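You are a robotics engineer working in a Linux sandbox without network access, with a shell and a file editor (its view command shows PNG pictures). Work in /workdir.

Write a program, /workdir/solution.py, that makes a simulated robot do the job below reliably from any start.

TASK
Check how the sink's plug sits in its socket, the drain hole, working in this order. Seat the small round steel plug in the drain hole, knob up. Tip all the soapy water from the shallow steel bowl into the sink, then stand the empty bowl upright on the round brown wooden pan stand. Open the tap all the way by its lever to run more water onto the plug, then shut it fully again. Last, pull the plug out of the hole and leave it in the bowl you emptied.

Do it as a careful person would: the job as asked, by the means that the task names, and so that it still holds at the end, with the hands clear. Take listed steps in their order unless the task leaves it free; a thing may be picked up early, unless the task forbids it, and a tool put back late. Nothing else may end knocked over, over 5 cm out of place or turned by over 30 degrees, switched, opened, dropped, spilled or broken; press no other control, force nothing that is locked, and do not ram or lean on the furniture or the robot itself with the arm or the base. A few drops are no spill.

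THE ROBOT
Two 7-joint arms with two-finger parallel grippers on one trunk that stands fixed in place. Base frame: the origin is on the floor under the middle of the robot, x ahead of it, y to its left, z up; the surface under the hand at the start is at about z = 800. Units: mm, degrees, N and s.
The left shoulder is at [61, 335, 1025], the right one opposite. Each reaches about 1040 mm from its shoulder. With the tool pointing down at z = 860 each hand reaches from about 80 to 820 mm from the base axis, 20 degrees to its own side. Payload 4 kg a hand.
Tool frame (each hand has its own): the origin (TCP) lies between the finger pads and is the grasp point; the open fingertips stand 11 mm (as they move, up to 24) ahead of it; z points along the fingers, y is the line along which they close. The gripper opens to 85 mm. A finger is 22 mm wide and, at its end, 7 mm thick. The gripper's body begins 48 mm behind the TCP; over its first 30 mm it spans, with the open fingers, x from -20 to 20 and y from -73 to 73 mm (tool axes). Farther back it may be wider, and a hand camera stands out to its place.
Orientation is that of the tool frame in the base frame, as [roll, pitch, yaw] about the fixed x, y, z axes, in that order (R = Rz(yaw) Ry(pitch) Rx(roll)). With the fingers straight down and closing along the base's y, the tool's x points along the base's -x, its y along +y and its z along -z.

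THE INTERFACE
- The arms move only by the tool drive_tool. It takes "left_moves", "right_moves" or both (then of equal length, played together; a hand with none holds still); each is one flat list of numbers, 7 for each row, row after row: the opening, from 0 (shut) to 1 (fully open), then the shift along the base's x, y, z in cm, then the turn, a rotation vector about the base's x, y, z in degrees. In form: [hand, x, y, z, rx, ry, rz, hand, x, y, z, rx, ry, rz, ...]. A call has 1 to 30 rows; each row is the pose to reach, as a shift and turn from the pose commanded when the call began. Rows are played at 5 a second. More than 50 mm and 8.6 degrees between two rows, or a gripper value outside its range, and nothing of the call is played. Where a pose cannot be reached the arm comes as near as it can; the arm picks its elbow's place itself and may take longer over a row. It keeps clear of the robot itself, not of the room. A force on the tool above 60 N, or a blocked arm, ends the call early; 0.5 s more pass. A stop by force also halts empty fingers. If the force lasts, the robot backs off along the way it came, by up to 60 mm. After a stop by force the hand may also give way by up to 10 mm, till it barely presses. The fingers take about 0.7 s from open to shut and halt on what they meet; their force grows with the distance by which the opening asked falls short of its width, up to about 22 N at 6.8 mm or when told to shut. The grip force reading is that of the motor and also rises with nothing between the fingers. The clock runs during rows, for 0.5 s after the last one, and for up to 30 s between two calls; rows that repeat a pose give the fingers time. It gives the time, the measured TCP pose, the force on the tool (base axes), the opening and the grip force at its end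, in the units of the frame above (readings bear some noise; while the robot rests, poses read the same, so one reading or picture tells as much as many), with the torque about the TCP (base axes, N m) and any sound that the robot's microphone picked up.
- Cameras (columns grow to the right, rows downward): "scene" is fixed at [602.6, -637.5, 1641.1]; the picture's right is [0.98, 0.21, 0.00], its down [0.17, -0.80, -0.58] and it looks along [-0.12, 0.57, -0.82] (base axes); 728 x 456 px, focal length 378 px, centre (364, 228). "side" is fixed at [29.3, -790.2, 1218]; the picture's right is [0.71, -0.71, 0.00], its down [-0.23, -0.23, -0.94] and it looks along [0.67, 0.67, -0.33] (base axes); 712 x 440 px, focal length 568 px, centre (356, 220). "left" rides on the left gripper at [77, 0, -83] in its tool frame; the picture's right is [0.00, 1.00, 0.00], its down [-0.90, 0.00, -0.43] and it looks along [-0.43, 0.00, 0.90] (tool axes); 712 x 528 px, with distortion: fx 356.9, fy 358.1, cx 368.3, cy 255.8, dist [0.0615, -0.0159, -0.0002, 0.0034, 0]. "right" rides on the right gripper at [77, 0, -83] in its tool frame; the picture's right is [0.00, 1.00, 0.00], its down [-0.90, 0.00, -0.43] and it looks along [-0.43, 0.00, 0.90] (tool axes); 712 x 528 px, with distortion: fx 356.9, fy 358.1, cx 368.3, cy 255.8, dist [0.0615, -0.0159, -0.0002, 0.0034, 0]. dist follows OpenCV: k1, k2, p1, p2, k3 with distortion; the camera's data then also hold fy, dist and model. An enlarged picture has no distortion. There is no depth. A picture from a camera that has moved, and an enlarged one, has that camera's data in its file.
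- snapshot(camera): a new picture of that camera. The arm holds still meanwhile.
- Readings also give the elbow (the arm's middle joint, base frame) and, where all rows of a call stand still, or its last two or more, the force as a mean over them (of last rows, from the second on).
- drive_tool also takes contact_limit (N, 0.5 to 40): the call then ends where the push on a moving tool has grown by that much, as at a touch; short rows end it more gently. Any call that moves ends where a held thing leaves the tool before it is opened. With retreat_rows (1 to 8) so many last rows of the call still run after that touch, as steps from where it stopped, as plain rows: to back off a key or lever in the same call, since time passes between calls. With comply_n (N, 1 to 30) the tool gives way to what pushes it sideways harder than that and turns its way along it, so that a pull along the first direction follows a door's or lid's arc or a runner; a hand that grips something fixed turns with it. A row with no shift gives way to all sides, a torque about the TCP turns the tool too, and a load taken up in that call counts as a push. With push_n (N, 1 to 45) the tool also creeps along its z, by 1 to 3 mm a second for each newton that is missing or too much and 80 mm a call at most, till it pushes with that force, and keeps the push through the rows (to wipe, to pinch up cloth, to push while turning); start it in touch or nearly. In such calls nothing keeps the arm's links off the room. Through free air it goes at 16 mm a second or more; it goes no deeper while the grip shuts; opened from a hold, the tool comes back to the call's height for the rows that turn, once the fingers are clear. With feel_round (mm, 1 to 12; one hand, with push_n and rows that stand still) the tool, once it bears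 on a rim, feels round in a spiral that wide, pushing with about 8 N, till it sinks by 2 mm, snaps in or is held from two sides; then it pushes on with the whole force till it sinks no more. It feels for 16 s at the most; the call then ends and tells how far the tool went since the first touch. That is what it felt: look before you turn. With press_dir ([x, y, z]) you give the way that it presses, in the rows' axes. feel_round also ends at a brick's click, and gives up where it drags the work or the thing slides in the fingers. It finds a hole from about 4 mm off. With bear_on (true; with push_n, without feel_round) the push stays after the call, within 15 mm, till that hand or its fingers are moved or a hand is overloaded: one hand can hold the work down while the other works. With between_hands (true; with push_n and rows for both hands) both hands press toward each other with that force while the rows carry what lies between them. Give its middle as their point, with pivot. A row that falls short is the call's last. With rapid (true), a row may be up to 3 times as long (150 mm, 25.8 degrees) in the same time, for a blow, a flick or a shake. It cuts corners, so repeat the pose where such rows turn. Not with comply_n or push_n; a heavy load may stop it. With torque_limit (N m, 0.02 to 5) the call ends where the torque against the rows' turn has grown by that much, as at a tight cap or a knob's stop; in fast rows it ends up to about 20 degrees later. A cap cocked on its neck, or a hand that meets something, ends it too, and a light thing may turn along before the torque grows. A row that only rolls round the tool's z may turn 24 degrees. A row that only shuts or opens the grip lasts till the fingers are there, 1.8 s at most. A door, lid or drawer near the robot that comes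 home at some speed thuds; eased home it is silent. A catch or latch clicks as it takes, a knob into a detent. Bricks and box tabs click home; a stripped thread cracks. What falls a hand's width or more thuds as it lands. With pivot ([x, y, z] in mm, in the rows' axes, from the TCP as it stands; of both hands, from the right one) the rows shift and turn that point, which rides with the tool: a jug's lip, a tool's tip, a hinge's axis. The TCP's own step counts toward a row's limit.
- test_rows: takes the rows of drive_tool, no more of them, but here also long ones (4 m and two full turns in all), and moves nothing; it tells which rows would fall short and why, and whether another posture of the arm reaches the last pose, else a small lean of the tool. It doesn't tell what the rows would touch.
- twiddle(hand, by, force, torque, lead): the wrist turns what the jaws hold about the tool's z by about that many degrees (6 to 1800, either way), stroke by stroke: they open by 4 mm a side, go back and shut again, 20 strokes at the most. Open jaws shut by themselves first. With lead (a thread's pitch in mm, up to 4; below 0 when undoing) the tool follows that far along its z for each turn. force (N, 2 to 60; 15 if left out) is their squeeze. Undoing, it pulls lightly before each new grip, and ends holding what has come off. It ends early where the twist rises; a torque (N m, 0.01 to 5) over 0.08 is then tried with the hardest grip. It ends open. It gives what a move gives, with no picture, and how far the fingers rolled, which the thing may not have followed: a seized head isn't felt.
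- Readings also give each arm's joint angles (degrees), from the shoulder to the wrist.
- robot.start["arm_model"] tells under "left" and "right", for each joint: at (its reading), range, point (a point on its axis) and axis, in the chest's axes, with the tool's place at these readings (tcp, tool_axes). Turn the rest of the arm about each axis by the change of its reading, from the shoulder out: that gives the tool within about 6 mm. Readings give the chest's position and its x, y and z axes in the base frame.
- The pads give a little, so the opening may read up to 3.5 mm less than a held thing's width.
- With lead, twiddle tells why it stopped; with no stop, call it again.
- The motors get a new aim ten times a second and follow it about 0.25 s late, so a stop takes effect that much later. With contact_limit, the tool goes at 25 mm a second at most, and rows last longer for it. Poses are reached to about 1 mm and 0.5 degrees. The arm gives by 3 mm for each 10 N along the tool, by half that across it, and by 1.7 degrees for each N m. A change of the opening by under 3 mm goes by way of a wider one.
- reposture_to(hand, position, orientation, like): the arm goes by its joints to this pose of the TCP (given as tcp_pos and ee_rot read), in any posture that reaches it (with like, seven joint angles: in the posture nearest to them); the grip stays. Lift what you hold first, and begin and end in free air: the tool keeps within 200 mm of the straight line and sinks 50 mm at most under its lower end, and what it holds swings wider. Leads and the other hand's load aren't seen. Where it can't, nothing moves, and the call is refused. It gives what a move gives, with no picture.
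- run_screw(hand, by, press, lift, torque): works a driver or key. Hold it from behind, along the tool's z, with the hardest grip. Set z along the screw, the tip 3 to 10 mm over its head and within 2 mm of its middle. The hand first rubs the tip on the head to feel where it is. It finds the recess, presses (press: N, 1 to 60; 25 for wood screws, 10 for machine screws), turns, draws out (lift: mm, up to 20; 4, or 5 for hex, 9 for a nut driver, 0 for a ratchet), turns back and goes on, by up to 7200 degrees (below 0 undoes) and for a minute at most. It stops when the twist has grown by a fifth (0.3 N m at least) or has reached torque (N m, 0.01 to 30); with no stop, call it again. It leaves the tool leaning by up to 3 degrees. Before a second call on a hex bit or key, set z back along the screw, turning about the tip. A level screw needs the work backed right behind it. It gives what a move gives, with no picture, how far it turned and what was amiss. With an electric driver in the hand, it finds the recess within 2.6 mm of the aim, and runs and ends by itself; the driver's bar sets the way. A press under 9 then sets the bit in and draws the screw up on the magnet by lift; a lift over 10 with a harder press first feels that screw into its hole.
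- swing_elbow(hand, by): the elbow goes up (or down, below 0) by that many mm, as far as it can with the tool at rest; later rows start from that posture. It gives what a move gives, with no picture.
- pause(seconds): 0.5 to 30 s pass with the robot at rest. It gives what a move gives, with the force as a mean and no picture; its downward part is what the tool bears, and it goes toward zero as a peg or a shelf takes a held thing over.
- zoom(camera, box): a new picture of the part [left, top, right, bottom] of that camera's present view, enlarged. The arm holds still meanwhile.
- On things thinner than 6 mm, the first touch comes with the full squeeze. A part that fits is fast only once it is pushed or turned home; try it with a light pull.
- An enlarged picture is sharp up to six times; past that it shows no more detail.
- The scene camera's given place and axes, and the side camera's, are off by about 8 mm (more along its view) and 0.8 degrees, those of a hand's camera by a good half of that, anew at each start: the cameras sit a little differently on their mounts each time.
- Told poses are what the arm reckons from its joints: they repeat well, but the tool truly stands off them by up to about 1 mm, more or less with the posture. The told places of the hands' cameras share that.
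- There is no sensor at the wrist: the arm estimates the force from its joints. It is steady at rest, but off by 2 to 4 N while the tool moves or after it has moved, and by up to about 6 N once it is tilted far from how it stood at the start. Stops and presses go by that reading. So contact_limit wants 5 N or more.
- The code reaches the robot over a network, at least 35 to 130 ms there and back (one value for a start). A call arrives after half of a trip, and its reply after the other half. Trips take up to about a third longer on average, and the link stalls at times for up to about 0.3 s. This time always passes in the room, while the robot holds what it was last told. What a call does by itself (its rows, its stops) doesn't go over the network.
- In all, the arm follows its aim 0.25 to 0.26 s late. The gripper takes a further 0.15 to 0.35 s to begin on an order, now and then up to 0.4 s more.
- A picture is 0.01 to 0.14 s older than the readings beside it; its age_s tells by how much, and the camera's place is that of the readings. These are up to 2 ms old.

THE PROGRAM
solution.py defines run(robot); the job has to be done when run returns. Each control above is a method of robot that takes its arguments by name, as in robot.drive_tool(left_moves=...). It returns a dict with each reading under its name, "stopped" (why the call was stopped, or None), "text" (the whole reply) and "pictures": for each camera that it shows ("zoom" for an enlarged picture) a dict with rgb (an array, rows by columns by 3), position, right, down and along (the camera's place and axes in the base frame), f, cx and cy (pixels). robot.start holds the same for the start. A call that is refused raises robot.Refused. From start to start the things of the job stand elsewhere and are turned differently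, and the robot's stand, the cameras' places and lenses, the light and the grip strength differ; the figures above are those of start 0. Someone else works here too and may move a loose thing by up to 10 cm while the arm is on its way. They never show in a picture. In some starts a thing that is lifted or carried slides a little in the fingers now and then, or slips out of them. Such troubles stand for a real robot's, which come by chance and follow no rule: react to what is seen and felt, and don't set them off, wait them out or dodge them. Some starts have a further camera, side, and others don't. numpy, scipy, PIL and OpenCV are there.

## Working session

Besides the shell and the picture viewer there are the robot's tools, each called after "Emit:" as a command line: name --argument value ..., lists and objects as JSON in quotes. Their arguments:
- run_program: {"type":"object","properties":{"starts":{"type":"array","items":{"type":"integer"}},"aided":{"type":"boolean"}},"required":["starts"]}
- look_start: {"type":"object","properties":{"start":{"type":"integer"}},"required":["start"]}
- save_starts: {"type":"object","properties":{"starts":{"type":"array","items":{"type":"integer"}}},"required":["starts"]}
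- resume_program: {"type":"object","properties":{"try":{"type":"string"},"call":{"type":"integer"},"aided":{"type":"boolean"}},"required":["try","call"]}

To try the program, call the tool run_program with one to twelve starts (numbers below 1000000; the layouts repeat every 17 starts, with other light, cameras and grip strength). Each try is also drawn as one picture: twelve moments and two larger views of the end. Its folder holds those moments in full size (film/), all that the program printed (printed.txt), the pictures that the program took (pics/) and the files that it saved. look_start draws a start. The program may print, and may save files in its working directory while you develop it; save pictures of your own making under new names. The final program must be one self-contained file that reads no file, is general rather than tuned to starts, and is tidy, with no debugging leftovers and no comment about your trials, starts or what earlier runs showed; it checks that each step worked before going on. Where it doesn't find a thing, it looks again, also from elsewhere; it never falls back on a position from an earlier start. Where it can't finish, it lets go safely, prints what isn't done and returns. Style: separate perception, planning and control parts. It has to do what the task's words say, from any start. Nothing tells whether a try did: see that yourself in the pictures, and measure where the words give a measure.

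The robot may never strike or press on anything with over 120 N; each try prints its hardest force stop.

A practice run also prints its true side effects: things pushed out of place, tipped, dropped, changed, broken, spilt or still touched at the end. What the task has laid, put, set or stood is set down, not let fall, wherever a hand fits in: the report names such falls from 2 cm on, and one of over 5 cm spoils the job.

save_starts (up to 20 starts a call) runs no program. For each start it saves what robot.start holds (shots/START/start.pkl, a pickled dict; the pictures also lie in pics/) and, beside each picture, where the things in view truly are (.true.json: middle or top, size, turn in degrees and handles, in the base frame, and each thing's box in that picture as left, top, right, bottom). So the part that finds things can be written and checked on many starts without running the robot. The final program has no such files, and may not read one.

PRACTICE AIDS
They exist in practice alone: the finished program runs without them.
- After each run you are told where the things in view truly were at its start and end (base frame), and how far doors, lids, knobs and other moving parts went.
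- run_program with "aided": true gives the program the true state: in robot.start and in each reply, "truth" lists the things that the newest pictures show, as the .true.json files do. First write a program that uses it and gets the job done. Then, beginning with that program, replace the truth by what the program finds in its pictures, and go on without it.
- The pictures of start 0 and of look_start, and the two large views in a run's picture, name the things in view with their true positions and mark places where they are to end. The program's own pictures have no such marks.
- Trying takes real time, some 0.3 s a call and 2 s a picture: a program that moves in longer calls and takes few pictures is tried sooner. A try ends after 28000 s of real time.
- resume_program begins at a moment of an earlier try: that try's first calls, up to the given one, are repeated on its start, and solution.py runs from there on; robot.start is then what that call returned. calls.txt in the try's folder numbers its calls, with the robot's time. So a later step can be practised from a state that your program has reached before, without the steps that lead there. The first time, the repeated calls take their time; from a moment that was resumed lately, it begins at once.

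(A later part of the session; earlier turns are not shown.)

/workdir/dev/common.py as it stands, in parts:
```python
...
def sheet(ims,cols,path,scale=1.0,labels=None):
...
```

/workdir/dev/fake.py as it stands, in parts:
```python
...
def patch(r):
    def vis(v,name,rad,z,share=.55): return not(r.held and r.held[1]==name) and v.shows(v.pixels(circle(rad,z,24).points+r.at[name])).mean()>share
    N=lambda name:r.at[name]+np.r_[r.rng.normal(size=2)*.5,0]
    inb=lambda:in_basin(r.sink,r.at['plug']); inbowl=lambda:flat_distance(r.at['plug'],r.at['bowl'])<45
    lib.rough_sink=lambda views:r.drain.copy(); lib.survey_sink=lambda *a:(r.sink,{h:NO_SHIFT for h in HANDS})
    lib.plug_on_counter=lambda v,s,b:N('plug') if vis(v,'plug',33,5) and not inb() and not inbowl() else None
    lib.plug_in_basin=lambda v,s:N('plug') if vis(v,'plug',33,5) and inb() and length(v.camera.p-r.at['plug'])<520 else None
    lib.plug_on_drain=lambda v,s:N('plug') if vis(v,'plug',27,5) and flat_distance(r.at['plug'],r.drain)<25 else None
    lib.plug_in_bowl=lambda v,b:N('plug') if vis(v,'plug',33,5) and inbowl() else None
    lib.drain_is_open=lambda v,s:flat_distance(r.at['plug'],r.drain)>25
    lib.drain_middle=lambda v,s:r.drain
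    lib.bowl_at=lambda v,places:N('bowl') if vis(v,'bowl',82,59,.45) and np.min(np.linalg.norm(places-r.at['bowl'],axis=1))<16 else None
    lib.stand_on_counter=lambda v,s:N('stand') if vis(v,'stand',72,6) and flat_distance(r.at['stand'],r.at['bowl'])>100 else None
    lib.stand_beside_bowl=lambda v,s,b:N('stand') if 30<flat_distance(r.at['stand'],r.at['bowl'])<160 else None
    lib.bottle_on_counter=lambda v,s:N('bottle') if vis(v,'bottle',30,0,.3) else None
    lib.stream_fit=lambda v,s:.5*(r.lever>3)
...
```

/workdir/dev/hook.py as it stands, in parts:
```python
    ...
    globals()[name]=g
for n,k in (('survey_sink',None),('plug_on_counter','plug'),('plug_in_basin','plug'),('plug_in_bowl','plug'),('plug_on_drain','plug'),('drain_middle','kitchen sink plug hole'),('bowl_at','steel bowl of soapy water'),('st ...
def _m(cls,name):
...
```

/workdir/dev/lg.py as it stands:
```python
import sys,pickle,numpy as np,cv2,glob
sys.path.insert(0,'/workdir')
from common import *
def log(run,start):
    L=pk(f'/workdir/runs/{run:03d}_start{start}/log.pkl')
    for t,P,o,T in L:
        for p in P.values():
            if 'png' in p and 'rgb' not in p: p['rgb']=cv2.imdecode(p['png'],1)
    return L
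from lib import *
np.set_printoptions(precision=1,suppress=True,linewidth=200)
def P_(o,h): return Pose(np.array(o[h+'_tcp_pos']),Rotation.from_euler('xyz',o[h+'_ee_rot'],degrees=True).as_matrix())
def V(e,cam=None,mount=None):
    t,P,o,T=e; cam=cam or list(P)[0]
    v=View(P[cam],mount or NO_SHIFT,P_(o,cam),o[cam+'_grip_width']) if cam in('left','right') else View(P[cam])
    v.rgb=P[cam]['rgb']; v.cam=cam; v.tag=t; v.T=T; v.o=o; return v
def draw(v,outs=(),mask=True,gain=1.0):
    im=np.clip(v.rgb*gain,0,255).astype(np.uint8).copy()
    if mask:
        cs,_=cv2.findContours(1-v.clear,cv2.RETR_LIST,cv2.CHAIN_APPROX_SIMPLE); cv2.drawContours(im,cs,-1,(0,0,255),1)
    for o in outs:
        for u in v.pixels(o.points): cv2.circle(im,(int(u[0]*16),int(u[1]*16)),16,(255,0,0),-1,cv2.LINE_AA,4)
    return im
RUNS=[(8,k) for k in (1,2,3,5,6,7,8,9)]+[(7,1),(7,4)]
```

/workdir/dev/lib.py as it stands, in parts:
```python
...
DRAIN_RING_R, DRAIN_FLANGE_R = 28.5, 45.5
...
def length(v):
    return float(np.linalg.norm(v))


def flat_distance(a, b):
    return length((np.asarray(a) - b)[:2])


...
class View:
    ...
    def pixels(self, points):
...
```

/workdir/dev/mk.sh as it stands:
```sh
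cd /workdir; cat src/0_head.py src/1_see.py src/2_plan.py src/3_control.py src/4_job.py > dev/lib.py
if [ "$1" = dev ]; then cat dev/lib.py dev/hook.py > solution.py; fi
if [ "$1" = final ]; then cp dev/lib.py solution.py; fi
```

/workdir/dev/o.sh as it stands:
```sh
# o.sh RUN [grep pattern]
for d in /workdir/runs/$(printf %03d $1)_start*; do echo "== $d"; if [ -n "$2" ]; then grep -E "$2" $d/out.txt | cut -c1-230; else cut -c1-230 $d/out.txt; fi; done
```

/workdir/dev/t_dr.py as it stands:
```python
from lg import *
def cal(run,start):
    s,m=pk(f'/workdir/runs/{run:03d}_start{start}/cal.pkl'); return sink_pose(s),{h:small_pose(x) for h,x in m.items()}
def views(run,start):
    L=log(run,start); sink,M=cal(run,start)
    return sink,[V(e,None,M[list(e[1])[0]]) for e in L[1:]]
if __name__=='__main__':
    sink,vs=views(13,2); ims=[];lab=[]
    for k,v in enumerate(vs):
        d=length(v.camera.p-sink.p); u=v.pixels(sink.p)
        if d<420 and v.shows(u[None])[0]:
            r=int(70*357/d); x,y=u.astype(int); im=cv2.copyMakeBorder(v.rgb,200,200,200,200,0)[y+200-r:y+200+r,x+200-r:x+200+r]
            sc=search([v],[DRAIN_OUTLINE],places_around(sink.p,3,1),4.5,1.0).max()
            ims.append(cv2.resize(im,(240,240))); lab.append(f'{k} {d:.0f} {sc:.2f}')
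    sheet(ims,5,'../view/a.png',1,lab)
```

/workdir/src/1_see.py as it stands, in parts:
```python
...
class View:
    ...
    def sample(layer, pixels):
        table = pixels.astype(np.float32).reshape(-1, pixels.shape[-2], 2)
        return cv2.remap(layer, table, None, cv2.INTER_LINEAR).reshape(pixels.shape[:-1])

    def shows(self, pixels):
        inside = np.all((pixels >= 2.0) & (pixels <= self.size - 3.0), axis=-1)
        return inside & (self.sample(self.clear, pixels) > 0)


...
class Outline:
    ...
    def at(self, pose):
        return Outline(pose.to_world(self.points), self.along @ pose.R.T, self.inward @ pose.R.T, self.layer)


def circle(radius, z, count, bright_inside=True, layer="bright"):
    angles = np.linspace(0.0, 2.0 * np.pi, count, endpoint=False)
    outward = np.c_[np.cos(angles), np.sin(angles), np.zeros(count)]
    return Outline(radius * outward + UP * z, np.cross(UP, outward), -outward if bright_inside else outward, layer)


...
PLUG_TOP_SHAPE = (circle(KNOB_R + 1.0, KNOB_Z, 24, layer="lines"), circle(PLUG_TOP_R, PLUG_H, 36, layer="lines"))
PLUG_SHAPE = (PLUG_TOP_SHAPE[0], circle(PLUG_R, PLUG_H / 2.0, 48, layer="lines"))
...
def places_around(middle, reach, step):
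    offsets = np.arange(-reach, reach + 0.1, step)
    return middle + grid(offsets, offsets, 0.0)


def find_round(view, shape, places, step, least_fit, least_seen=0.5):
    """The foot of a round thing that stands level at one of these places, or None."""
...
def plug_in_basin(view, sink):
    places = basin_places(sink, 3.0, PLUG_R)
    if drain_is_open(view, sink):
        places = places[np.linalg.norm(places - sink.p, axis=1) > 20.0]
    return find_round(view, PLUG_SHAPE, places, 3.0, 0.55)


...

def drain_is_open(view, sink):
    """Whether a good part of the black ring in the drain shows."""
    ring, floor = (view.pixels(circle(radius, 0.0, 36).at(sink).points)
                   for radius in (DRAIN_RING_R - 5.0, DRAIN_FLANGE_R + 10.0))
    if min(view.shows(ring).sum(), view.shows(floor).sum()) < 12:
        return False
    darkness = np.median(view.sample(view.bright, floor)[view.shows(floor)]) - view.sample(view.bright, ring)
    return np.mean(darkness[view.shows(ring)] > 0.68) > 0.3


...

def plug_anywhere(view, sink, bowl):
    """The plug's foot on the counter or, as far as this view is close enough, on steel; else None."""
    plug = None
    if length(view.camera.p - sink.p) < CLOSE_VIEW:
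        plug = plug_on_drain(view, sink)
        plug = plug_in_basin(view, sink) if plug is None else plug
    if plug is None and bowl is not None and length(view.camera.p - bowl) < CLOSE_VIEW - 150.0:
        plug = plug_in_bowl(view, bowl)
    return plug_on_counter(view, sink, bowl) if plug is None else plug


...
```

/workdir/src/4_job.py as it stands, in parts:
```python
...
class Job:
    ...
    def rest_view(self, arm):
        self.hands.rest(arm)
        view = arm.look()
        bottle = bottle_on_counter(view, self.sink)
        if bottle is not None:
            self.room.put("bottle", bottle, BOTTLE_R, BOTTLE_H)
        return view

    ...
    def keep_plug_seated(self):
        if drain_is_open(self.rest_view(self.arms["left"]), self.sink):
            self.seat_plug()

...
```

Emit:
run_program --starts '[3,6,12]' --aided true

```text
start 3: the program ran to its end; ended at 162 s after 82 calls; force stops 0; side effects: sink sink drain1 plug was dropped, not set down; picture: runs/019_start3/film.png
truly, at the start (base frame, mm): plug middle [461.0, 455.0, 813.0], turned 117.0 degrees; kitchen sink plug hole top [723.0, 0.0, 630.0], turned -90.0 degrees; steel bowl of soapy water middle [486.0, -415.0, 829.0], turned 95.0 degrees; sink bowl middle [694.0, 0.0, 642.0], turned -90.0 degrees; wooden pan stand middle [704.0, -412.0, 807.0], turned -126.0 degrees; tap lever middle [928.0, -60.0, 872.0], turned to 0.0 degrees (shut 0.0, open 40.0); tap spout middle [850.0, 0.0, 1072.0], turned to 0.0 degrees (shut 0.0, open 60.0)
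truly, at the end (base frame, mm): plug middle [820.0, -20.0, 643.0], turned -172.0 degrees; kitchen sink plug hole top [723.0, 0.0, 630.0], turned -90.0 degrees; steel bowl of soapy water middle [486.0, -415.0, 829.0], turned 95.0 degrees; sink bowl middle [694.0, 0.0, 642.0], turned -90.0 degrees; wooden pan stand middle [704.0, -412.0, 807.0], turned -126.0 degrees; tap lever middle [928.0, -60.0, 872.0], turned to 0.0 degrees (shut 0.0, open 40.0); washing-up liquid middle [825.0, 390.0, 912.0], turned -90.0 degrees; tap spout middle [850.0, 0.0, 1072.0], turned to 0.0 degrees (shut 0.0, open 60.0)
truly, parts that move: tap lever turns from 0 (shut) to 40 (open) degrees: 0 at the start, 0 to 0 on the way, 0 at the end; tap spout turns from 0 (shut) to 60 (open) degrees: 0 at the start, 0 to 0 on the way, 0 at the end

start 6: the program ran to its end; ended at 345 s after 187 calls; force stops 0; side effects: sink sink drain1 plug tipped; sink sink drain1 plug was dropped, not set down; picture: runs/019_start6/film.png
truly, at the start (base frame, mm): plug middle [458.0, 310.0, 813.0], turned -171.0 degrees; kitchen sink plug hole top [673.0, 0.0, 630.0], turned -90.0 degrees; steel bowl of soapy water middle [450.0, -392.0, 829.0], turned 113.0 degrees; sink bowl middle [644.0, 0.0, 642.0], turned -90.0 degrees; wooden pan stand middle [808.0, -373.0, 807.0], turned -71.0 degrees; tap lever middle [878.0, -60.0, 872.0], turned to 0.0 degrees (shut 0.0, open 40.0); tap spout middle [800.0, 0.0, 1072.0], turned to 0.0 degrees (shut 0.0, open 60.0)
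truly, at the end (base frame, mm): plug middle [625.0, 73.0, 647.0], turned 139.0 degrees; kitchen sink plug hole top [673.0, 0.0, 630.0], turned -90.0 degrees; steel bowl of soapy water middle [450.0, -392.0, 829.0], turned 113.0 degrees; sink bowl middle [644.0, 0.0, 642.0], turned -90.0 degrees; wooden pan stand middle [808.0, -373.0, 807.0], turned -71.0 degrees; tap lever middle [878.0, -60.0, 872.0], turned to 0.0 degrees (shut 0.0, open 40.0); tap spout middle [800.0, 0.0, 1072.0], turned to 0.0 degrees (shut 0.0, open 60.0); washing-up liquid middle [758.0, 390.0, 912.0], turned -90.0 degrees
truly, parts that move: tap lever turns from 0 (shut) to 40 (open) degrees: 0 at the start, 0 to 0 on the way, 0 at the end; tap spout turns from 0 (shut) to 60 (open) degrees: 0 at the start, 0 to 0 on the way, 0 at the end; right sink cupboard door turns from 0 (shut) to 94 (open) degrees: 0 at the start, 0 to 0 on the way, 0 at the end; left sink cupboard door turns from 0 (shut) to 94 (open) degrees: 0 at the start, 0 to 0 on the way, 0 at the end

start 12: the program ran to its end; ended at 153 s after 85 calls; force stops 0; side effects: sink sink drain1 plug tipped; sink sink drain1 plug was dropped, not set down; picture: runs/019_start12/film.png
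truly, at the start (base frame, mm): plug middle [508.0, 304.0, 813.0], turned -12.0 degrees; kitchen sink plug hole top [623.0, 0.0, 630.0], turned -90.0 degrees; steel bowl of soapy water middle [441.0, -362.0, 829.0], turned 9.0 degrees; sink bowl middle [594.0, 0.0, 642.0], turned -90.0 degrees; wooden pan stand middle [682.0, -425.0, 807.0], turned 7.0 degrees; tap lever middle [828.0, -60.0, 872.0], turned to 0.0 degrees (shut 0.0, open 40.0); tap spout middle [750.0, 0.0, 1072.0], turned to 0.0 degrees (shut 0.0, open 60.0); kitchen scale middle [470.0, -630.0, 809.0], turned -90.0 degrees; sponge middle [675.0, -610.0, 816.0]; kitchen scale tare button middle [384.0, -685.0, 819.0], slid to -0.0 (shut 0.0, open 2.0)
truly, at the end (base frame, mm): plug middle [535.0, 157.0, 643.0], turned -163.0 degrees; kitchen sink plug hole top [623.0, 0.0, 630.0], turned -90.0 degrees; steel bowl of soapy water middle [441.0, -362.0, 829.0], turned 9.0 degrees; sink bowl middle [594.0, 0.0, 642.0], turned -90.0 degrees; wooden pan stand middle [682.0, -425.0, 807.0], turned 7.0 degrees; tap lever middle [828.0, -60.0, 872.0], turned to 0.0 degrees (shut 0.0, open 40.0); tap spout middle [750.0, 0.0, 1072.0], turned to 0.0 degrees (shut 0.0, open 60.0); washing-up liquid middle [830.0, 390.0, 912.0], turned -90.0 degrees
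truly, parts that move: tap lever turns from 0 (shut) to 40 (open) degrees: 0 at the start, 0 to 0 on the way, 0 at the end; tap spout turns from 0 (shut) to 60 (open) degrees: 0 at the start, 0 to 0 on the way, 0 at the end; kitchen scale tare button slides from 0 (shut) to 2 (open) mm: -0 at the start, -0 to -0 on the way, -0 at the end
```

```bash
cd /workdir && sh dev/o.sh 19 'DROP|plug_in_basin|plug_on_drain .[0-9]|!!' | cut -c1-150; cd dev; python - <<'E'
from t_dr import *
ims=[];lab=[]
for k in (6,12):
    sink,vs=None,None
    L=log(19,k); sink,M=cal(19,k)
    for e in L[-7:]:
        cam=list(e[1])[0]
        if cam not in M: continue
        v=V(e,cam,M[cam]); c=np.array(L[-1][3]['plug']['centre']); d=length(v.camera.p-c); u=v.pixels(c)
        if 0<u[0]<712 and 0<u[1]<528 and d<560:
            r=int(70*357/d); x,y=u.astype(int); im=cv2.copyMakeBorder(v.rgb,200,200,200,200,0)[y+200-r:y+200+r,x+200-r:x+200+r]
            ims.append(cv2.resize(im,(240,240),interpolation=cv2.INTER_CUBIC)); lab.append(f'{k} {d:.0f}')
sheet(ims,5,'../view/a.png',1,lab)
E
```

```text
== /workdir/runs/019_start12
[80] plug_in_basin None 
[95] DROP -64 198 -> [-89.2 157.1  11. ] tilt 180 [630.0, 657.0]
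[118] plug_in_basin None 
[134] plug_in_basin None 
[138] plug_in_basin None 
[149] plug_in_basin None 
[152] plug_in_basin None 
== /workdir/runs/019_start3
[90] DROP -42 206 -> [ 96.7 -20.6  12.2] tilt 0 [630.0, 657.0]
[107] plug_in_basin [815.8 -19.7 630.8] err [-4.2  0.3  0.8]
[117] plug_on_drain [726.2 -14.  630.8] err [-93.8   6.    0.8]
[128] plug_in_basin [816.7 -19.3 630.8] err [-3.3  0.7  0.8]
[141] plug_on_drain [721.4 -12.2 630.8] err [-98.6   7.8   0.8]
[152] plug_in_basin [817.2 -19.2 630.8] err [-2.8  0.8  0.8]
[154] !! DROP trouble the plug is no longer where it was [ 96.7 -20.6  12.2] tilt 0
== /workdir/runs/019_start6
[91] DROP -101 214 -> [ -94.1 -154.7   11.7] tilt 0 [630.0, 657.0]
[108] plug_in_basin [ 579.9 -153.7  631.3] err [-0.1  1.3  1.3]
[116] plug_in_basin [ 581.  -154.3  631.3] err [1.  0.7 1.3]
[134] DROP -131 114 -> [-131.1  121.3   11.7] tilt 0 [630.0, 657.0]
[151] plug_in_basin [542.6 119.7 631.3] err [-0.4 -1.3  1.3]
[167] plug_in_basin [543.5 121.7 631.3] err [0.5 0.7 1.3]
[191] DROP -53 213 -> [16.9 40.3 11.7] tilt 0 [630.0, 657.0]
[209] plug_in_basin [689.7  39.6 631.3] err [-1.3 -0.4  1.3]
[218] plug_in_basin [690.8  40.4 631.3] err [-0.2  0.4  1.3]
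[235] DROP -103 71 -> [-108.1   88.3   11.7] tilt 0 [630.0, 657.0]
[262] plug_in_basin [569.4  87.1 631.3] err [ 3.4 -0.9  1.3]
[276] plug_in_basin [569.8  88.4 631.3] err [3.8 0.4 1.3]
[298] DROP -119 214 -> [-49.1  73.3  15.7] tilt 139 [609.0, 685.0]
[318] plug_in_basin None 
[329] plug_in_basin None 
[332] plug_in_basin None 
[342] plug_in_basin None 
[345] plug_in_basin None 
```

View /workdir/view/a.png

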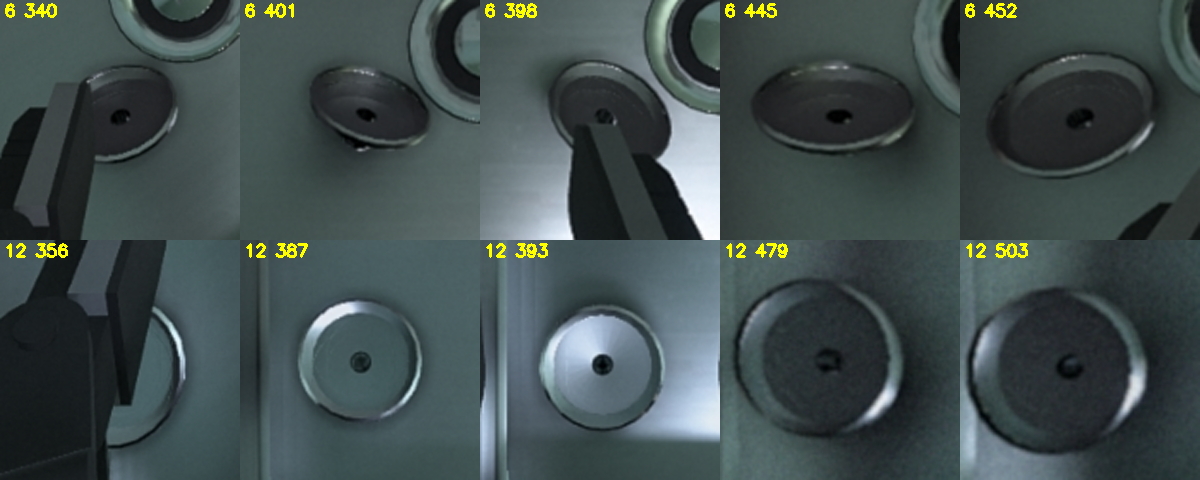

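```bash
cd /workdir
python - <<'E'
s=open('src/1_see.py').read()
a=s.index('def drain_is_open'); b=s.index('def plug_anywhere')
s=s[:a]+'''def drain_state(view, sink):
    """"open" if a good part of the black ring in the drain shows, else "covered" or, if out of sight, "hidden"."""
    ring, floor = (view.pixels(circle(radius, 0.0, 36).at(sink).points)
                   for radius in (DRAIN_RING_R - 5.0, DRAIN_FLANGE_R + 10.0))
    if view.shows(ring).sum() < 24 or view.shows(floor).sum() < 12:
        return "hidden"
    darkness = np.median(view.sample(view.bright, floor)[view.shows(floor)]) - view.sample(view.bright, ring)
    return "open" if np.mean(darkness[view.shows(ring)] > 0.68) > 0.3 else "covered"


def plug_on_drain(view, sink):
    """The plug's foot if it lies on or by the drain, dry or under water; else None."""
    if drain_state(view, sink) != "covered":
        return None
    return find_round(view, PLUG_TOP_SHAPE, places_around(sink.p, 30.0, 2.0), 2.0, 0.42)


'''.replace('''""""open" if a good part of the black ring in the drain shows, else "covered" or, if out of sight, "hidden"."""''','''"""The drain is open if a good part of its black ring shows; else it is covered, or hidden from this view."""''')+s[b:]
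s=s.replace('''    if drain_is_open(view, sink):
        places = places[np.linalg.norm(places - sink.p, axis=1) > 20.0]
    return find_round(view, PLUG_SHAPE, places, 3.0, 0.55)''','''    return find_round(view, PLUG_SHAPE, places[np.linalg.norm(places - sink.p, axis=1) > 18.0], 3.0, 0.55)''')
open('src/1_see.py','w').write(s)
s=open('src/4_job.py').read()
s=s.replace('''if drain_is_open(self.rest_view(self.arms["left"]), self.sink):''','''if drain_state(self.rest_view(self.arms["left"]), self.sink) == "open":''')
open('src/4_job.py','w').write(s)
s=open('dev/fake.py').read()
s=s.replace("lib.drain_is_open=lambda v,s:flat_distance(r.at['plug'],r.drain)>25","lib.drain_state=lambda v,s:'open' if flat_distance(r.at['plug'],r.drain)>25 else 'covered'")
open('dev/fake.py','w').write(s)
s=open('dev/hook.py').read()
s=s.replace("('stream_fit',None))","('stream_fit',None),('drain_state',None))")
open('dev/hook.py','w').write(s)
E
sh dev/mk.sh dev
```

```text
(no output)
```

Emit:
run_program --starts '[17,20,23,24,25,27,30,31,32,33]' --aided true

```text
start 17: the program ran to its end; ended at 329 s after 165 calls; force stops 0; side effects: none; picture: runs/020_start17/film.png
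truly, at the start (base frame, mm): plug middle [605.0, 317.0, 813.0], turned -126.0 degrees; kitchen sink plug hole top [623.0, 0.0, 630.0], turned -90.0 degrees; steel bowl of soapy water middle [480.0, -390.0, 829.0], turned 43.0 degrees; sink bowl middle [595.0, 0.0, 642.0], turned -90.0 degrees; wooden pan stand middle [739.0, -367.0, 807.0], turned 80.0 degrees; tap lever middle [828.0, -60.0, 872.0], turned to 0.0 degrees (shut 0.0, open 40.0); tap spout middle [750.0, 0.0, 1072.0], turned to 0.0 degrees (shut 0.0, open 60.0)
truly, at the end (base frame, mm): plug middle [734.0, -367.0, 830.0], turned 173.0 degrees; kitchen sink plug hole top [623.0, 0.0, 630.0], turned -90.0 degrees; steel bowl of soapy water middle [735.0, -366.0, 842.0], turned -12.0 degrees; sink bowl middle [595.0, 0.0, 642.0], turned -90.0 degrees; wooden pan stand middle [739.0, -367.0, 807.0], turned 80.0 degrees; tap lever middle [828.0, -60.0, 872.0], turned to -0.0 degrees (shut 0.0, open 40.0); tap spout middle [750.0, 0.0, 1072.0], turned to 0.0 degrees (shut 0.0, open 60.0); washing-up liquid middle [875.0, 390.0, 912.0], turned -90.0 degrees
truly, parts that move: tap lever turns from 0 (shut) to 40 (open) degrees: 0 at the start, 0 to 40 on the way, -0 at the end; tap spout turns from 0 (shut) to 60 (open) degrees: 0 at the start, 0 to 0 on the way, 0 at the end; kitchen scale tare button slides from 0 (shut) to 2 (open) mm: -0 at the start, -0 to -0 on the way, -0 at the end; dial turns from 0 (shut) to 355 (open) degrees: 0 at the start, 0 to 0 on the way, 0 at the end
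Trouble in the step 'seat the plug in the drain': the plug is no longer where it was
Trouble in the step 'seat the plug in the drain': the fingers missed the plug
The job is done.

start 20: the program ran to its end; ended at 294 s after 147 calls; force stops 0; side effects: none; picture: runs/020_start20/film.png
truly, at the start (base frame, mm): plug middle [461.0, 455.0, 813.0], turned 117.0 degrees; kitchen sink plug hole top [723.0, 0.0, 630.0], turned -90.0 degrees; steel bowl of soapy water middle [486.0, -415.0, 829.0], turned 95.0 degrees; sink bowl middle [694.0, 0.0, 642.0], turned -90.0 degrees; wooden pan stand middle [704.0, -412.0, 807.0], turned -126.0 degrees; tap lever middle [928.0, -60.0, 872.0], turned to 0.0 degrees (shut 0.0, open 40.0)
truly, at the end (base frame, mm): plug middle [700.0, -413.0, 830.0], turned -13.0 degrees; kitchen sink plug hole top [723.0, 0.0, 630.0], turned -90.0 degrees; steel bowl of soapy water middle [703.0, -412.0, 842.0], turned 42.0 degrees; sink bowl middle [694.0, 0.0, 642.0], turned -90.0 degrees; wooden pan stand middle [704.0, -412.0, 806.0], turned -126.0 degrees; tap lever middle [928.0, -60.0, 872.0], turned to -0.0 degrees (shut 0.0, open 40.0); washing-up liquid middle [825.0, 390.0, 912.0], turned -90.0 degrees; tap spout middle [850.0, 0.0, 1072.0], turned to 0.0 degrees (shut 0.0, open 60.0)
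truly, parts that move: tap lever turns from 0 (shut) to 40 (open) degrees: 0 at the start, 0 to 40 on the way, -0 at the end; tap spout turns from 0 (shut) to 60 (open) degrees: 0 at the start, 0 to 0 on the way, 0 at the end; kitchen scale tare button slides from 0 (shut) to 2 (open) mm: -0 at the start, -0 to -0 on the way, -0 at the end; dial turns from 0 (shut) to 355 (open) degrees: 0 at the start, 0 to 0 on the way, 0 at the end
Trouble in the step 'pull the plug and leave it in the bowl': the fingers missed the plug
The job is done.

start 23: the program ran to its end; ended at 291 s after 146 calls; force stops 0; side effects: none; picture: runs/020_start23/film.png
truly, at the start (base frame, mm): plug middle [458.0, 310.0, 813.0], turned -171.0 degrees; kitchen sink plug hole top [673.0, 0.0, 630.0], turned -90.0 degrees; steel bowl of soapy water middle [450.0, -392.0, 829.0], turned 113.0 degrees; sink bowl middle [644.0, 0.0, 642.0], turned -90.0 degrees; wooden pan stand middle [808.0, -373.0, 807.0], turned -71.0 degrees; tap lever middle [878.0, -60.0, 872.0], turned to 0.0 degrees (shut 0.0, open 40.0); tap spout middle [800.0, 0.0, 1072.0], turned to 0.0 degrees (shut 0.0, open 60.0)
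truly, at the end (base frame, mm): plug middle [807.0, -369.0, 830.0], turned 77.0 degrees; kitchen sink plug hole top [673.0, 0.0, 630.0], turned -90.0 degrees; steel bowl of soapy water middle [810.0, -370.0, 842.0], turned 61.0 degrees; sink bowl middle [644.0, 0.0, 642.0], turned -90.0 degrees; wooden pan stand middle [808.0, -373.0, 807.0], turned -70.0 degrees; tap lever middle [878.0, -60.0, 872.0], turned to -0.0 degrees (shut 0.0, open 40.0); washing-up liquid middle [758.0, 390.0, 912.0], turned -90.0 degrees; tap spout middle [800.0, 0.0, 1072.0], turned to 0.0 degrees (shut 0.0, open 60.0)
truly, parts that move: tap lever turns from 0 (shut) to 40 (open) degrees: 0 at the start, 0 to 40 on the way, -0 at the end; tap spout turns from 0 (shut) to 60 (open) degrees: 0 at the start, 0 to 0 on the way, 0 at the end; kitchen scale tare button slides from 0 (shut) to 2 (open) mm: -0 at the start, -0 to -0 on the way, -0 at the end; dial turns from 0 (shut) to 355 (open) degrees: 0 at the start, 0 to 0 on the way, 0 at the end
Trouble in the step 'seat the plug in the drain': the fingers missed the plug
The job is done.

start 24: the program ran to its end; ended at 265 s after 133 calls; force stops 0; side effects: none; picture: runs/020_start24/film.png
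truly, at the start (base frame, mm): plug middle [533.0, 316.0, 813.0], turned 88.0 degrees; kitchen sink plug hole top [623.0, 0.0, 630.0], turned -90.0 degrees; steel bowl of soapy water middle [480.0, -354.0, 829.0], turned -91.0 degrees; sink bowl middle [594.0, 0.0, 642.0], turned -90.0 degrees; wooden pan stand middle [809.0, -424.0, 807.0], turned -69.0 degrees; tap lever middle [828.0, -60.0, 872.0], turned to 0.0 degrees (shut 0.0, open 40.0); tap spout middle [750.0, 0.0, 1072.0], turned to 0.0 degrees (shut 0.0, open 60.0); kitchen scale middle [470.0, -630.0, 809.0], turned -90.0 degrees
truly, at the end (base frame, mm): plug middle [802.0, -424.0, 830.0], turned 34.0 degrees; kitchen sink plug hole top [623.0, 0.0, 630.0], turned -90.0 degrees; steel bowl of soapy water middle [803.0, -423.0, 842.0], turned -148.0 degrees; sink bowl middle [594.0, 0.0, 642.0], turned -90.0 degrees; wooden pan stand middle [809.0, -424.0, 807.0], turned -69.0 degrees; tap lever middle [828.0, -60.0, 872.0], turned to -0.0 degrees (shut 0.0, open 40.0); washing-up liquid middle [748.0, 390.0, 912.0], turned -90.0 degrees; tap spout middle [750.0, 0.0, 1072.0], turned to 0.0 degrees (shut 0.0, open 60.0)
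truly, parts that move: tap lever turns from 0 (shut) to 40 (open) degrees: 0 at the start, 0 to 40 on the way, -0 at the end; tap spout turns from 0 (shut) to 60 (open) degrees: 0 at the start, 0 to 0 on the way, 0 at the end; kitchen scale tare button slides from 0 (shut) to 2 (open) mm: -0 at the start, -0 to -0 on the way, -0 at the end; dial turns from 0 (shut) to 355 (open) degrees: 0 at the start, 0 to 0 on the way, 0 at the end
The job is done.

start 25: the program ran to its end; ended at 294 s after 148 calls; force stops 0; side effects: none; picture: runs/020_start25/film.png
truly, at the start (base frame, mm): plug middle [364.0, 405.0, 813.0], turned 159.0 degrees; kitchen sink plug hole top [673.0, 0.0, 630.0], turned -90.0 degrees; steel bowl of soapy water middle [440.0, -408.0, 829.0], turned -113.0 degrees; sink bowl middle [644.0, 0.0, 642.0], turned -90.0 degrees; wooden pan stand middle [669.0, -348.0, 807.0], turned -41.0 degrees; tap lever middle [878.0, -60.0, 872.0], turned to 0.0 degrees (shut 0.0, open 40.0); tap spout middle [800.0, 0.0, 1072.0], turned to 0.0 degrees (shut 0.0, open 60.0)
truly, at the end (base frame, mm): plug middle [670.0, -345.0, 830.0], turned 3.0 degrees; kitchen sink plug hole top [673.0, 0.0, 630.0], turned -90.0 degrees; steel bowl of soapy water middle [667.0, -346.0, 842.0], turned -168.0 degrees; sink bowl middle [644.0, 0.0, 642.0], turned -90.0 degrees; wooden pan stand middle [669.0, -348.0, 806.0], turned -41.0 degrees; tap lever middle [878.0, -60.0, 872.0], turned to 0.0 degrees (shut 0.0, open 40.0); washing-up liquid middle [752.0, 390.0, 912.0], turned -90.0 degrees; tap spout middle [800.0, 0.0, 1072.0], turned to -0.0 degrees (shut 0.0, open 60.0)
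truly, parts that move: tap lever turns from 0 (shut) to 40 (open) degrees: 0 at the start, 0 to 40 on the way, 0 at the end; tap spout turns from 0 (shut) to 60 (open) degrees: 0 at the start, 0 to 0 on the way, -0 at the end; kitchen scale tare button slides from 0 (shut) to 2 (open) mm: -0 at the start, -0 to -0 on the way, -0 at the end
Trouble in the step 'pull the plug and leave it in the bowl': the fingers missed the plug
The job is done.

start 27: the program ran to its end; ended at 253 s after 129 calls; force stops 0; side effects: none; picture: runs/020_start27/film.png
truly, at the start (base frame, mm): plug middle [648.0, 378.0, 813.0], turned 135.0 degrees; kitchen sink plug hole top [623.0, 0.0, 630.0], turned -90.0 degrees; steel bowl of soapy water middle [467.0, -398.0, 829.0], turned 10.0 degrees; sink bowl middle [594.0, 0.0, 642.0], turned -90.0 degrees; wooden pan stand middle [706.0, -400.0, 807.0], turned -11.0 degrees; tap lever middle [828.0, -60.0, 872.0], turned to 0.0 degrees (shut 0.0, open 40.0); tap spout middle [750.0, 0.0, 1072.0], turned to 0.0 degrees (shut 0.0, open 60.0); kitchen scale middle [470.0, -630.0, 809.0], turned -90.0 degrees
truly, at the end (base frame, mm): plug middle [706.0, -396.0, 830.0], turned 76.0 degrees; kitchen sink plug hole top [623.0, 0.0, 630.0], turned -90.0 degrees; steel bowl of soapy water middle [707.0, -397.0, 842.0], turned -45.0 degrees; sink bowl middle [594.0, 0.0, 642.0], turned -90.0 degrees; wooden pan stand middle [706.0, -400.0, 806.0], turned -11.0 degrees; tap lever middle [828.0, -60.0, 872.0], turned to 0.1 degrees (shut 0.0, open 40.0); tap spout middle [750.0, 0.0, 1072.0], turned to -0.0 degrees (shut 0.0, open 60.0); washing-up liquid middle [829.0, 390.0, 912.0], turned -90.0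 degrees
truly, parts that move: tap lever turns from 0 (shut) to 40 (open) degrees: 0 at the start, 0 to 40 on the way, 0.1 at the end; tap spout turns from 0 (shut) to 60 (open) degrees: 0 at the start, 0 to 0 on the way, -0 at the end; kitchen scale tare button slides from 0 (shut) to 2 (open) mm: -0 at the start, -0 to -0 on the way, -0 at the end; dial turns from 0 (shut) to 355 (open) degrees: 0 at the start, 0 to 0 on the way, 0 at the end
The job is done.

start 30: the program ran to its end; ended at 306 s after 154 calls; force stops 0; side effects: none; picture: runs/020_start30/film.png
truly, at the start (base frame, mm): plug middle [621.0, 410.0, 813.0], turned -129.0 degrees; kitchen sink plug hole top [623.0, 0.0, 630.0], turned -90.0 degrees; steel bowl of soapy water middle [466.0, -361.0, 829.0], turned 77.0 degrees; sink bowl middle [594.0, 0.0, 642.0], turned -90.0 degrees; wooden pan stand middle [733.0, -393.0, 807.0], turned -164.0 degrees; tap lever middle [828.0, -60.0, 872.0], turned to 0.0 degrees (shut 0.0, open 40.0); tap spout middle [750.0, 0.0, 1072.0], turned to 0.0 degrees (shut 0.0, open 60.0)
truly, at the end (base frame, mm): plug middle [730.0, -395.0, 830.0], turned 160.0 degrees; kitchen sink plug hole top [623.0, 0.0, 630.0], turned -90.0 degrees; steel bowl of soapy water middle [732.0, -394.0, 842.0], turned 21.0 degrees; sink bowl middle [594.0, 0.0, 642.0], turned -90.0 degrees; wooden pan stand middle [733.0, -393.0, 806.0], turned -164.0 degrees; tap lever middle [828.0, -60.0, 872.0], turned to -0.0 degrees (shut 0.0, open 40.0); tap spout middle [750.0, 0.0, 1072.0], turned to 0.0 degrees (shut 0.0, open 60.0); washing-up liquid middle [780.0, 440.0, 912.0], turned -90.0 degrees
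truly, parts that move: tap lever turns from 0 (shut) to 40 (open) degrees: 0 at the start, 0 to 40 on the way, -0 at the end; tap spout turns from 0 (shut) to 60 (open) degrees: 0 at the start, 0 to 0 on the way, 0 at the end; kitchen scale tare button slides from 0 (shut) to 2 (open) mm: -0 at the start, -0 to -0 on the way, -0 at the end; dial turns from 0 (shut) to 355 (open) degrees: 0 at the start, 0 to 0 on the way, 0 at the end; right sink cupboard door turns from 0 (shut) to 94 (open) degrees: 0 at the start, 0 to 0 on the way, 0 at the end
Trouble in the step 'pull the plug and leave it in the bowl': the fingers missed the plug
The job is done.

start 31: the program ran to its end; ended at 249 s after 126 calls; force stops 0; side effects: none; picture: runs/020_start31/film.png
truly, at the start (base frame, mm): plug middle [423.0, 407.0, 813.0], turned 6.0 degrees; kitchen sink plug hole top [723.0, 0.0, 630.0], turned -90.0 degrees; steel bowl of soapy water middle [465.0, -361.0, 829.0], turned -111.0 degrees; sink bowl middle [694.0, 0.0, 642.0], turned -90.0 degrees; wooden pan stand middle [743.0, -348.0, 807.0], turned 153.0 degrees; tap lever middle [928.0, -60.0, 872.0], turned to 0.0 degrees (shut 0.0, open 40.0); tap spout middle [850.0, 0.0, 1072.0], turned to 0.0 degrees (shut 0.0, open 60.0)
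truly, at the end (base frame, mm): plug middle [743.0, -344.0, 830.0], turned -112.0 degrees; kitchen sink plug hole top [723.0, 0.0, 630.0], turned -90.0 degrees; steel bowl of soapy water middle [745.0, -344.0, 842.0], turned -163.0 degrees; sink bowl middle [694.0, 0.0, 642.0], turned -90.0 degrees; wooden pan stand middle [743.0, -348.0, 806.0], turned 153.0 degrees; tap lever middle [928.0, -60.0, 872.0], turned to -0.0 degrees (shut 0.0, open 40.0); washing-up liquid middle [880.0, 353.0, 912.0], turned -90.0 degrees; tap spout middle [850.0, 0.0, 1072.0], turned to 0.0 degrees (shut 0.0, open 60.0)
truly, parts that move: tap lever turns from 0 (shut) to 40 (open) degrees: 0 at the start, 0 to 40 on the way, -0 at the end; tap spout turns from 0 (shut) to 60 (open) degrees: 0 at the start, 0 to 0 on the way, 0 at the end; kitchen scale tare button slides from 0 (shut) to 2 (open) mm: -0 at the start, -0 to -0 on the way, -0 at the end; dial turns from 0 (shut) to 355 (open) degrees: 0 at the start, 0 to 0 on the way, 0 at the end
The job is done.

start 32: the program ran to its end; ended at 289 s after 147 calls; force stops 0; side effects: none; picture: runs/020_start32/film.png
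truly, at the start (base frame, mm): plug middle [525.0, 388.0, 813.0], turned 56.0 degrees; kitchen sink plug hole top [673.0, 0.0, 630.0], turned -90.0 degrees; steel bowl of soapy water middle [438.0, -353.0, 829.0], turned 44.0 degrees; sink bowl middle [644.0, 0.0, 642.0], turned -90.0 degrees; wooden pan stand middle [682.0, -381.0, 807.0], turned -146.0 degrees; tap lever middle [878.0, -60.0, 872.0], turned to 0.0 degrees (shut 0.0, open 40.0); tap spout middle [800.0, 0.0, 1072.0], turned to 0.0 degrees (shut 0.0, open 60.0)
truly, at the end (base frame, mm): plug middle [682.0, -378.0, 830.0], turned -23.0 degrees; kitchen sink plug hole top [673.0, 0.0, 630.0], turned -90.0 degrees; steel bowl of soapy water middle [684.0, -379.0, 842.0], turned -26.0 degrees; sink bowl middle [644.0, 0.0, 642.0], turned -90.0 degrees; wooden pan stand middle [682.0, -381.0, 806.0], turned -146.0 degrees; tap lever middle [878.0, -60.0, 872.0], turned to -0.0 degrees (shut 0.0, open 40.0); tap spout middle [800.0, 0.0, 1072.0], turned to 0.0 degrees (shut 0.0, open 60.0); washing-up liquid middle [830.0, 434.0, 912.0], turned -90.0 degrees
truly, parts that move: tap lever turns from 0 (shut) to 40 (open) degrees: 0 at the start, 0 to 40 on the way, -0 at the end; tap spout turns from 0 (shut) to 60 (open) degrees: 0 at the start, 0 to 0 on the way, 0 at the end; kitchen scale tare button slides from 0 (shut) to 2 (open) mm: -0 at the start, -0 to -0 on the way, -0 at the end; dial turns from 0 (shut) to 355 (open) degrees: 0 at the start, 0 to 0 on the way, 0 at the end
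Trouble in the step 'tip the bowl out and stand it on the pan stand': the way ahead is not clear
The job is done.

start 33: the program ran to its end; ended at 535 s after 268 calls; force stops 0; side effects: none; picture: runs/020_start33/film.png
truly, at the start (base frame, mm): plug middle [392.0, 357.0, 813.0], turned 161.0 degrees; kitchen sink plug hole top [623.0, 0.0, 630.0], turned -90.0 degrees; steel bowl of soapy water middle [411.0, -404.0, 829.0], turned 169.0 degrees; sink bowl middle [594.0, 0.0, 642.0], turned -90.0 degrees; wooden pan stand middle [747.0, -354.0, 807.0], turned 152.0 degrees; tap lever middle [828.0, -60.0, 872.0], turned to 0.0 degrees (shut 0.0, open 40.0); tap spout middle [750.0, 0.0, 1072.0], turned to 0.0 degrees (shut 0.0, open 60.0); washing-up liquid middle [718.0, 390.0, 912.0], turned -90.0 degrees
truly, at the end (base frame, mm): plug middle [741.0, -352.0, 830.0], turned 17.0 degrees; kitchen sink plug hole top [623.0, 0.0, 630.0], turned -90.0 degrees; steel bowl of soapy water middle [744.0, -354.0, 842.0], turned 114.0 degrees; sink bowl middle [594.0, 0.0, 642.0], turned -90.0 degrees; wooden pan stand middle [747.0, -354.0, 806.0], turned 152.0 degrees; tap lever middle [828.0, -60.0, 872.0], turned to 0.1 degrees (shut 0.0, open 40.0); washing-up liquid middle [718.0, 390.0, 912.0], turned -90.0 degrees; tap spout middle [750.0, 0.0, 1072.0], turned to -0.0 degrees (shut 0.0, open 60.0)
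truly, parts that move: tap lever turns from 0 (shut) to 40 (open) degrees: 0 at the start, 0 to 40 on the way, 0.1 at the end; tap spout turns from 0 (shut) to 60 (open) degrees: 0 at the start, 0 to 0 on the way, -0 at the end; kitchen scale tare button slides from 0 (shut) to 2 (open) mm: -0 at the start, -0 to -0 on the way, -0 at the end; dial turns from 0 (shut) to 355 (open) degrees: 0 at the start, 0 to 0 on the way, 0 at the end
Trouble in the step 'seat the plug in the drain': the fingers missed the plug
Trouble in the step 'tip the bowl out and stand it on the pan stand': the way ahead is not clear
Trouble in the step 'tip the bowl out and stand it on the pan stand': the way ahead is not clear
Trouble in the step 'tip the bowl out and stand it on the pan stand': the way ahead is not clear
Trouble in the step 'tip the bowl out and stand it on the pan stand': the way ahead is not clear
Trouble in the step 'tip the bowl out and stand it on the pan stand': the way ahead is not clear
The job is done.
```

```bash
cd /workdir; ls; wc -l src/*.py dev/*.py
```

```text
dev
out.txt
pics
runs
shots
solution.py
src
start0
view
   103 src/0_head.py
   399 src/1_see.py
   315 src/2_plan.py
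   114 src/3_control.py
   544 src/4_job.py
   131 dev/aided_job.py
    78 dev/base.py
    20 dev/common.py
    31 dev/e1.py
    19 dev/e10.py
    23 dev/e11.py
    18 dev/e2.py
    37 dev/e3.py
    21 dev/e4.py
    32 dev/e5.py
    17 dev/e6.py
    11 dev/e7.py
    12 dev/e8.py
    16 dev/e9.py
   111 dev/fake.py
    29 dev/fitw.py
    17 dev/fitw2.py
    27 dev/fitw3.py
    38 dev/fitw4.py
    31 dev/fitw5.py
    47 dev/hook.py
    24 dev/lg.py
  1475 dev/lib.py
     3 dev/s10.py
     9 dev/t.py
    12 dev/t_bot.py
    15 dev/t_dr.py
    15 dev/t_dr2.py
    17 dev/t_find.py
    11 dev/t_held.py
    22 dev/t_rad.py
    12 dev/t_seat.py
    14 dev/t_sl.py
     8 dev/v.py
  3878 total
```

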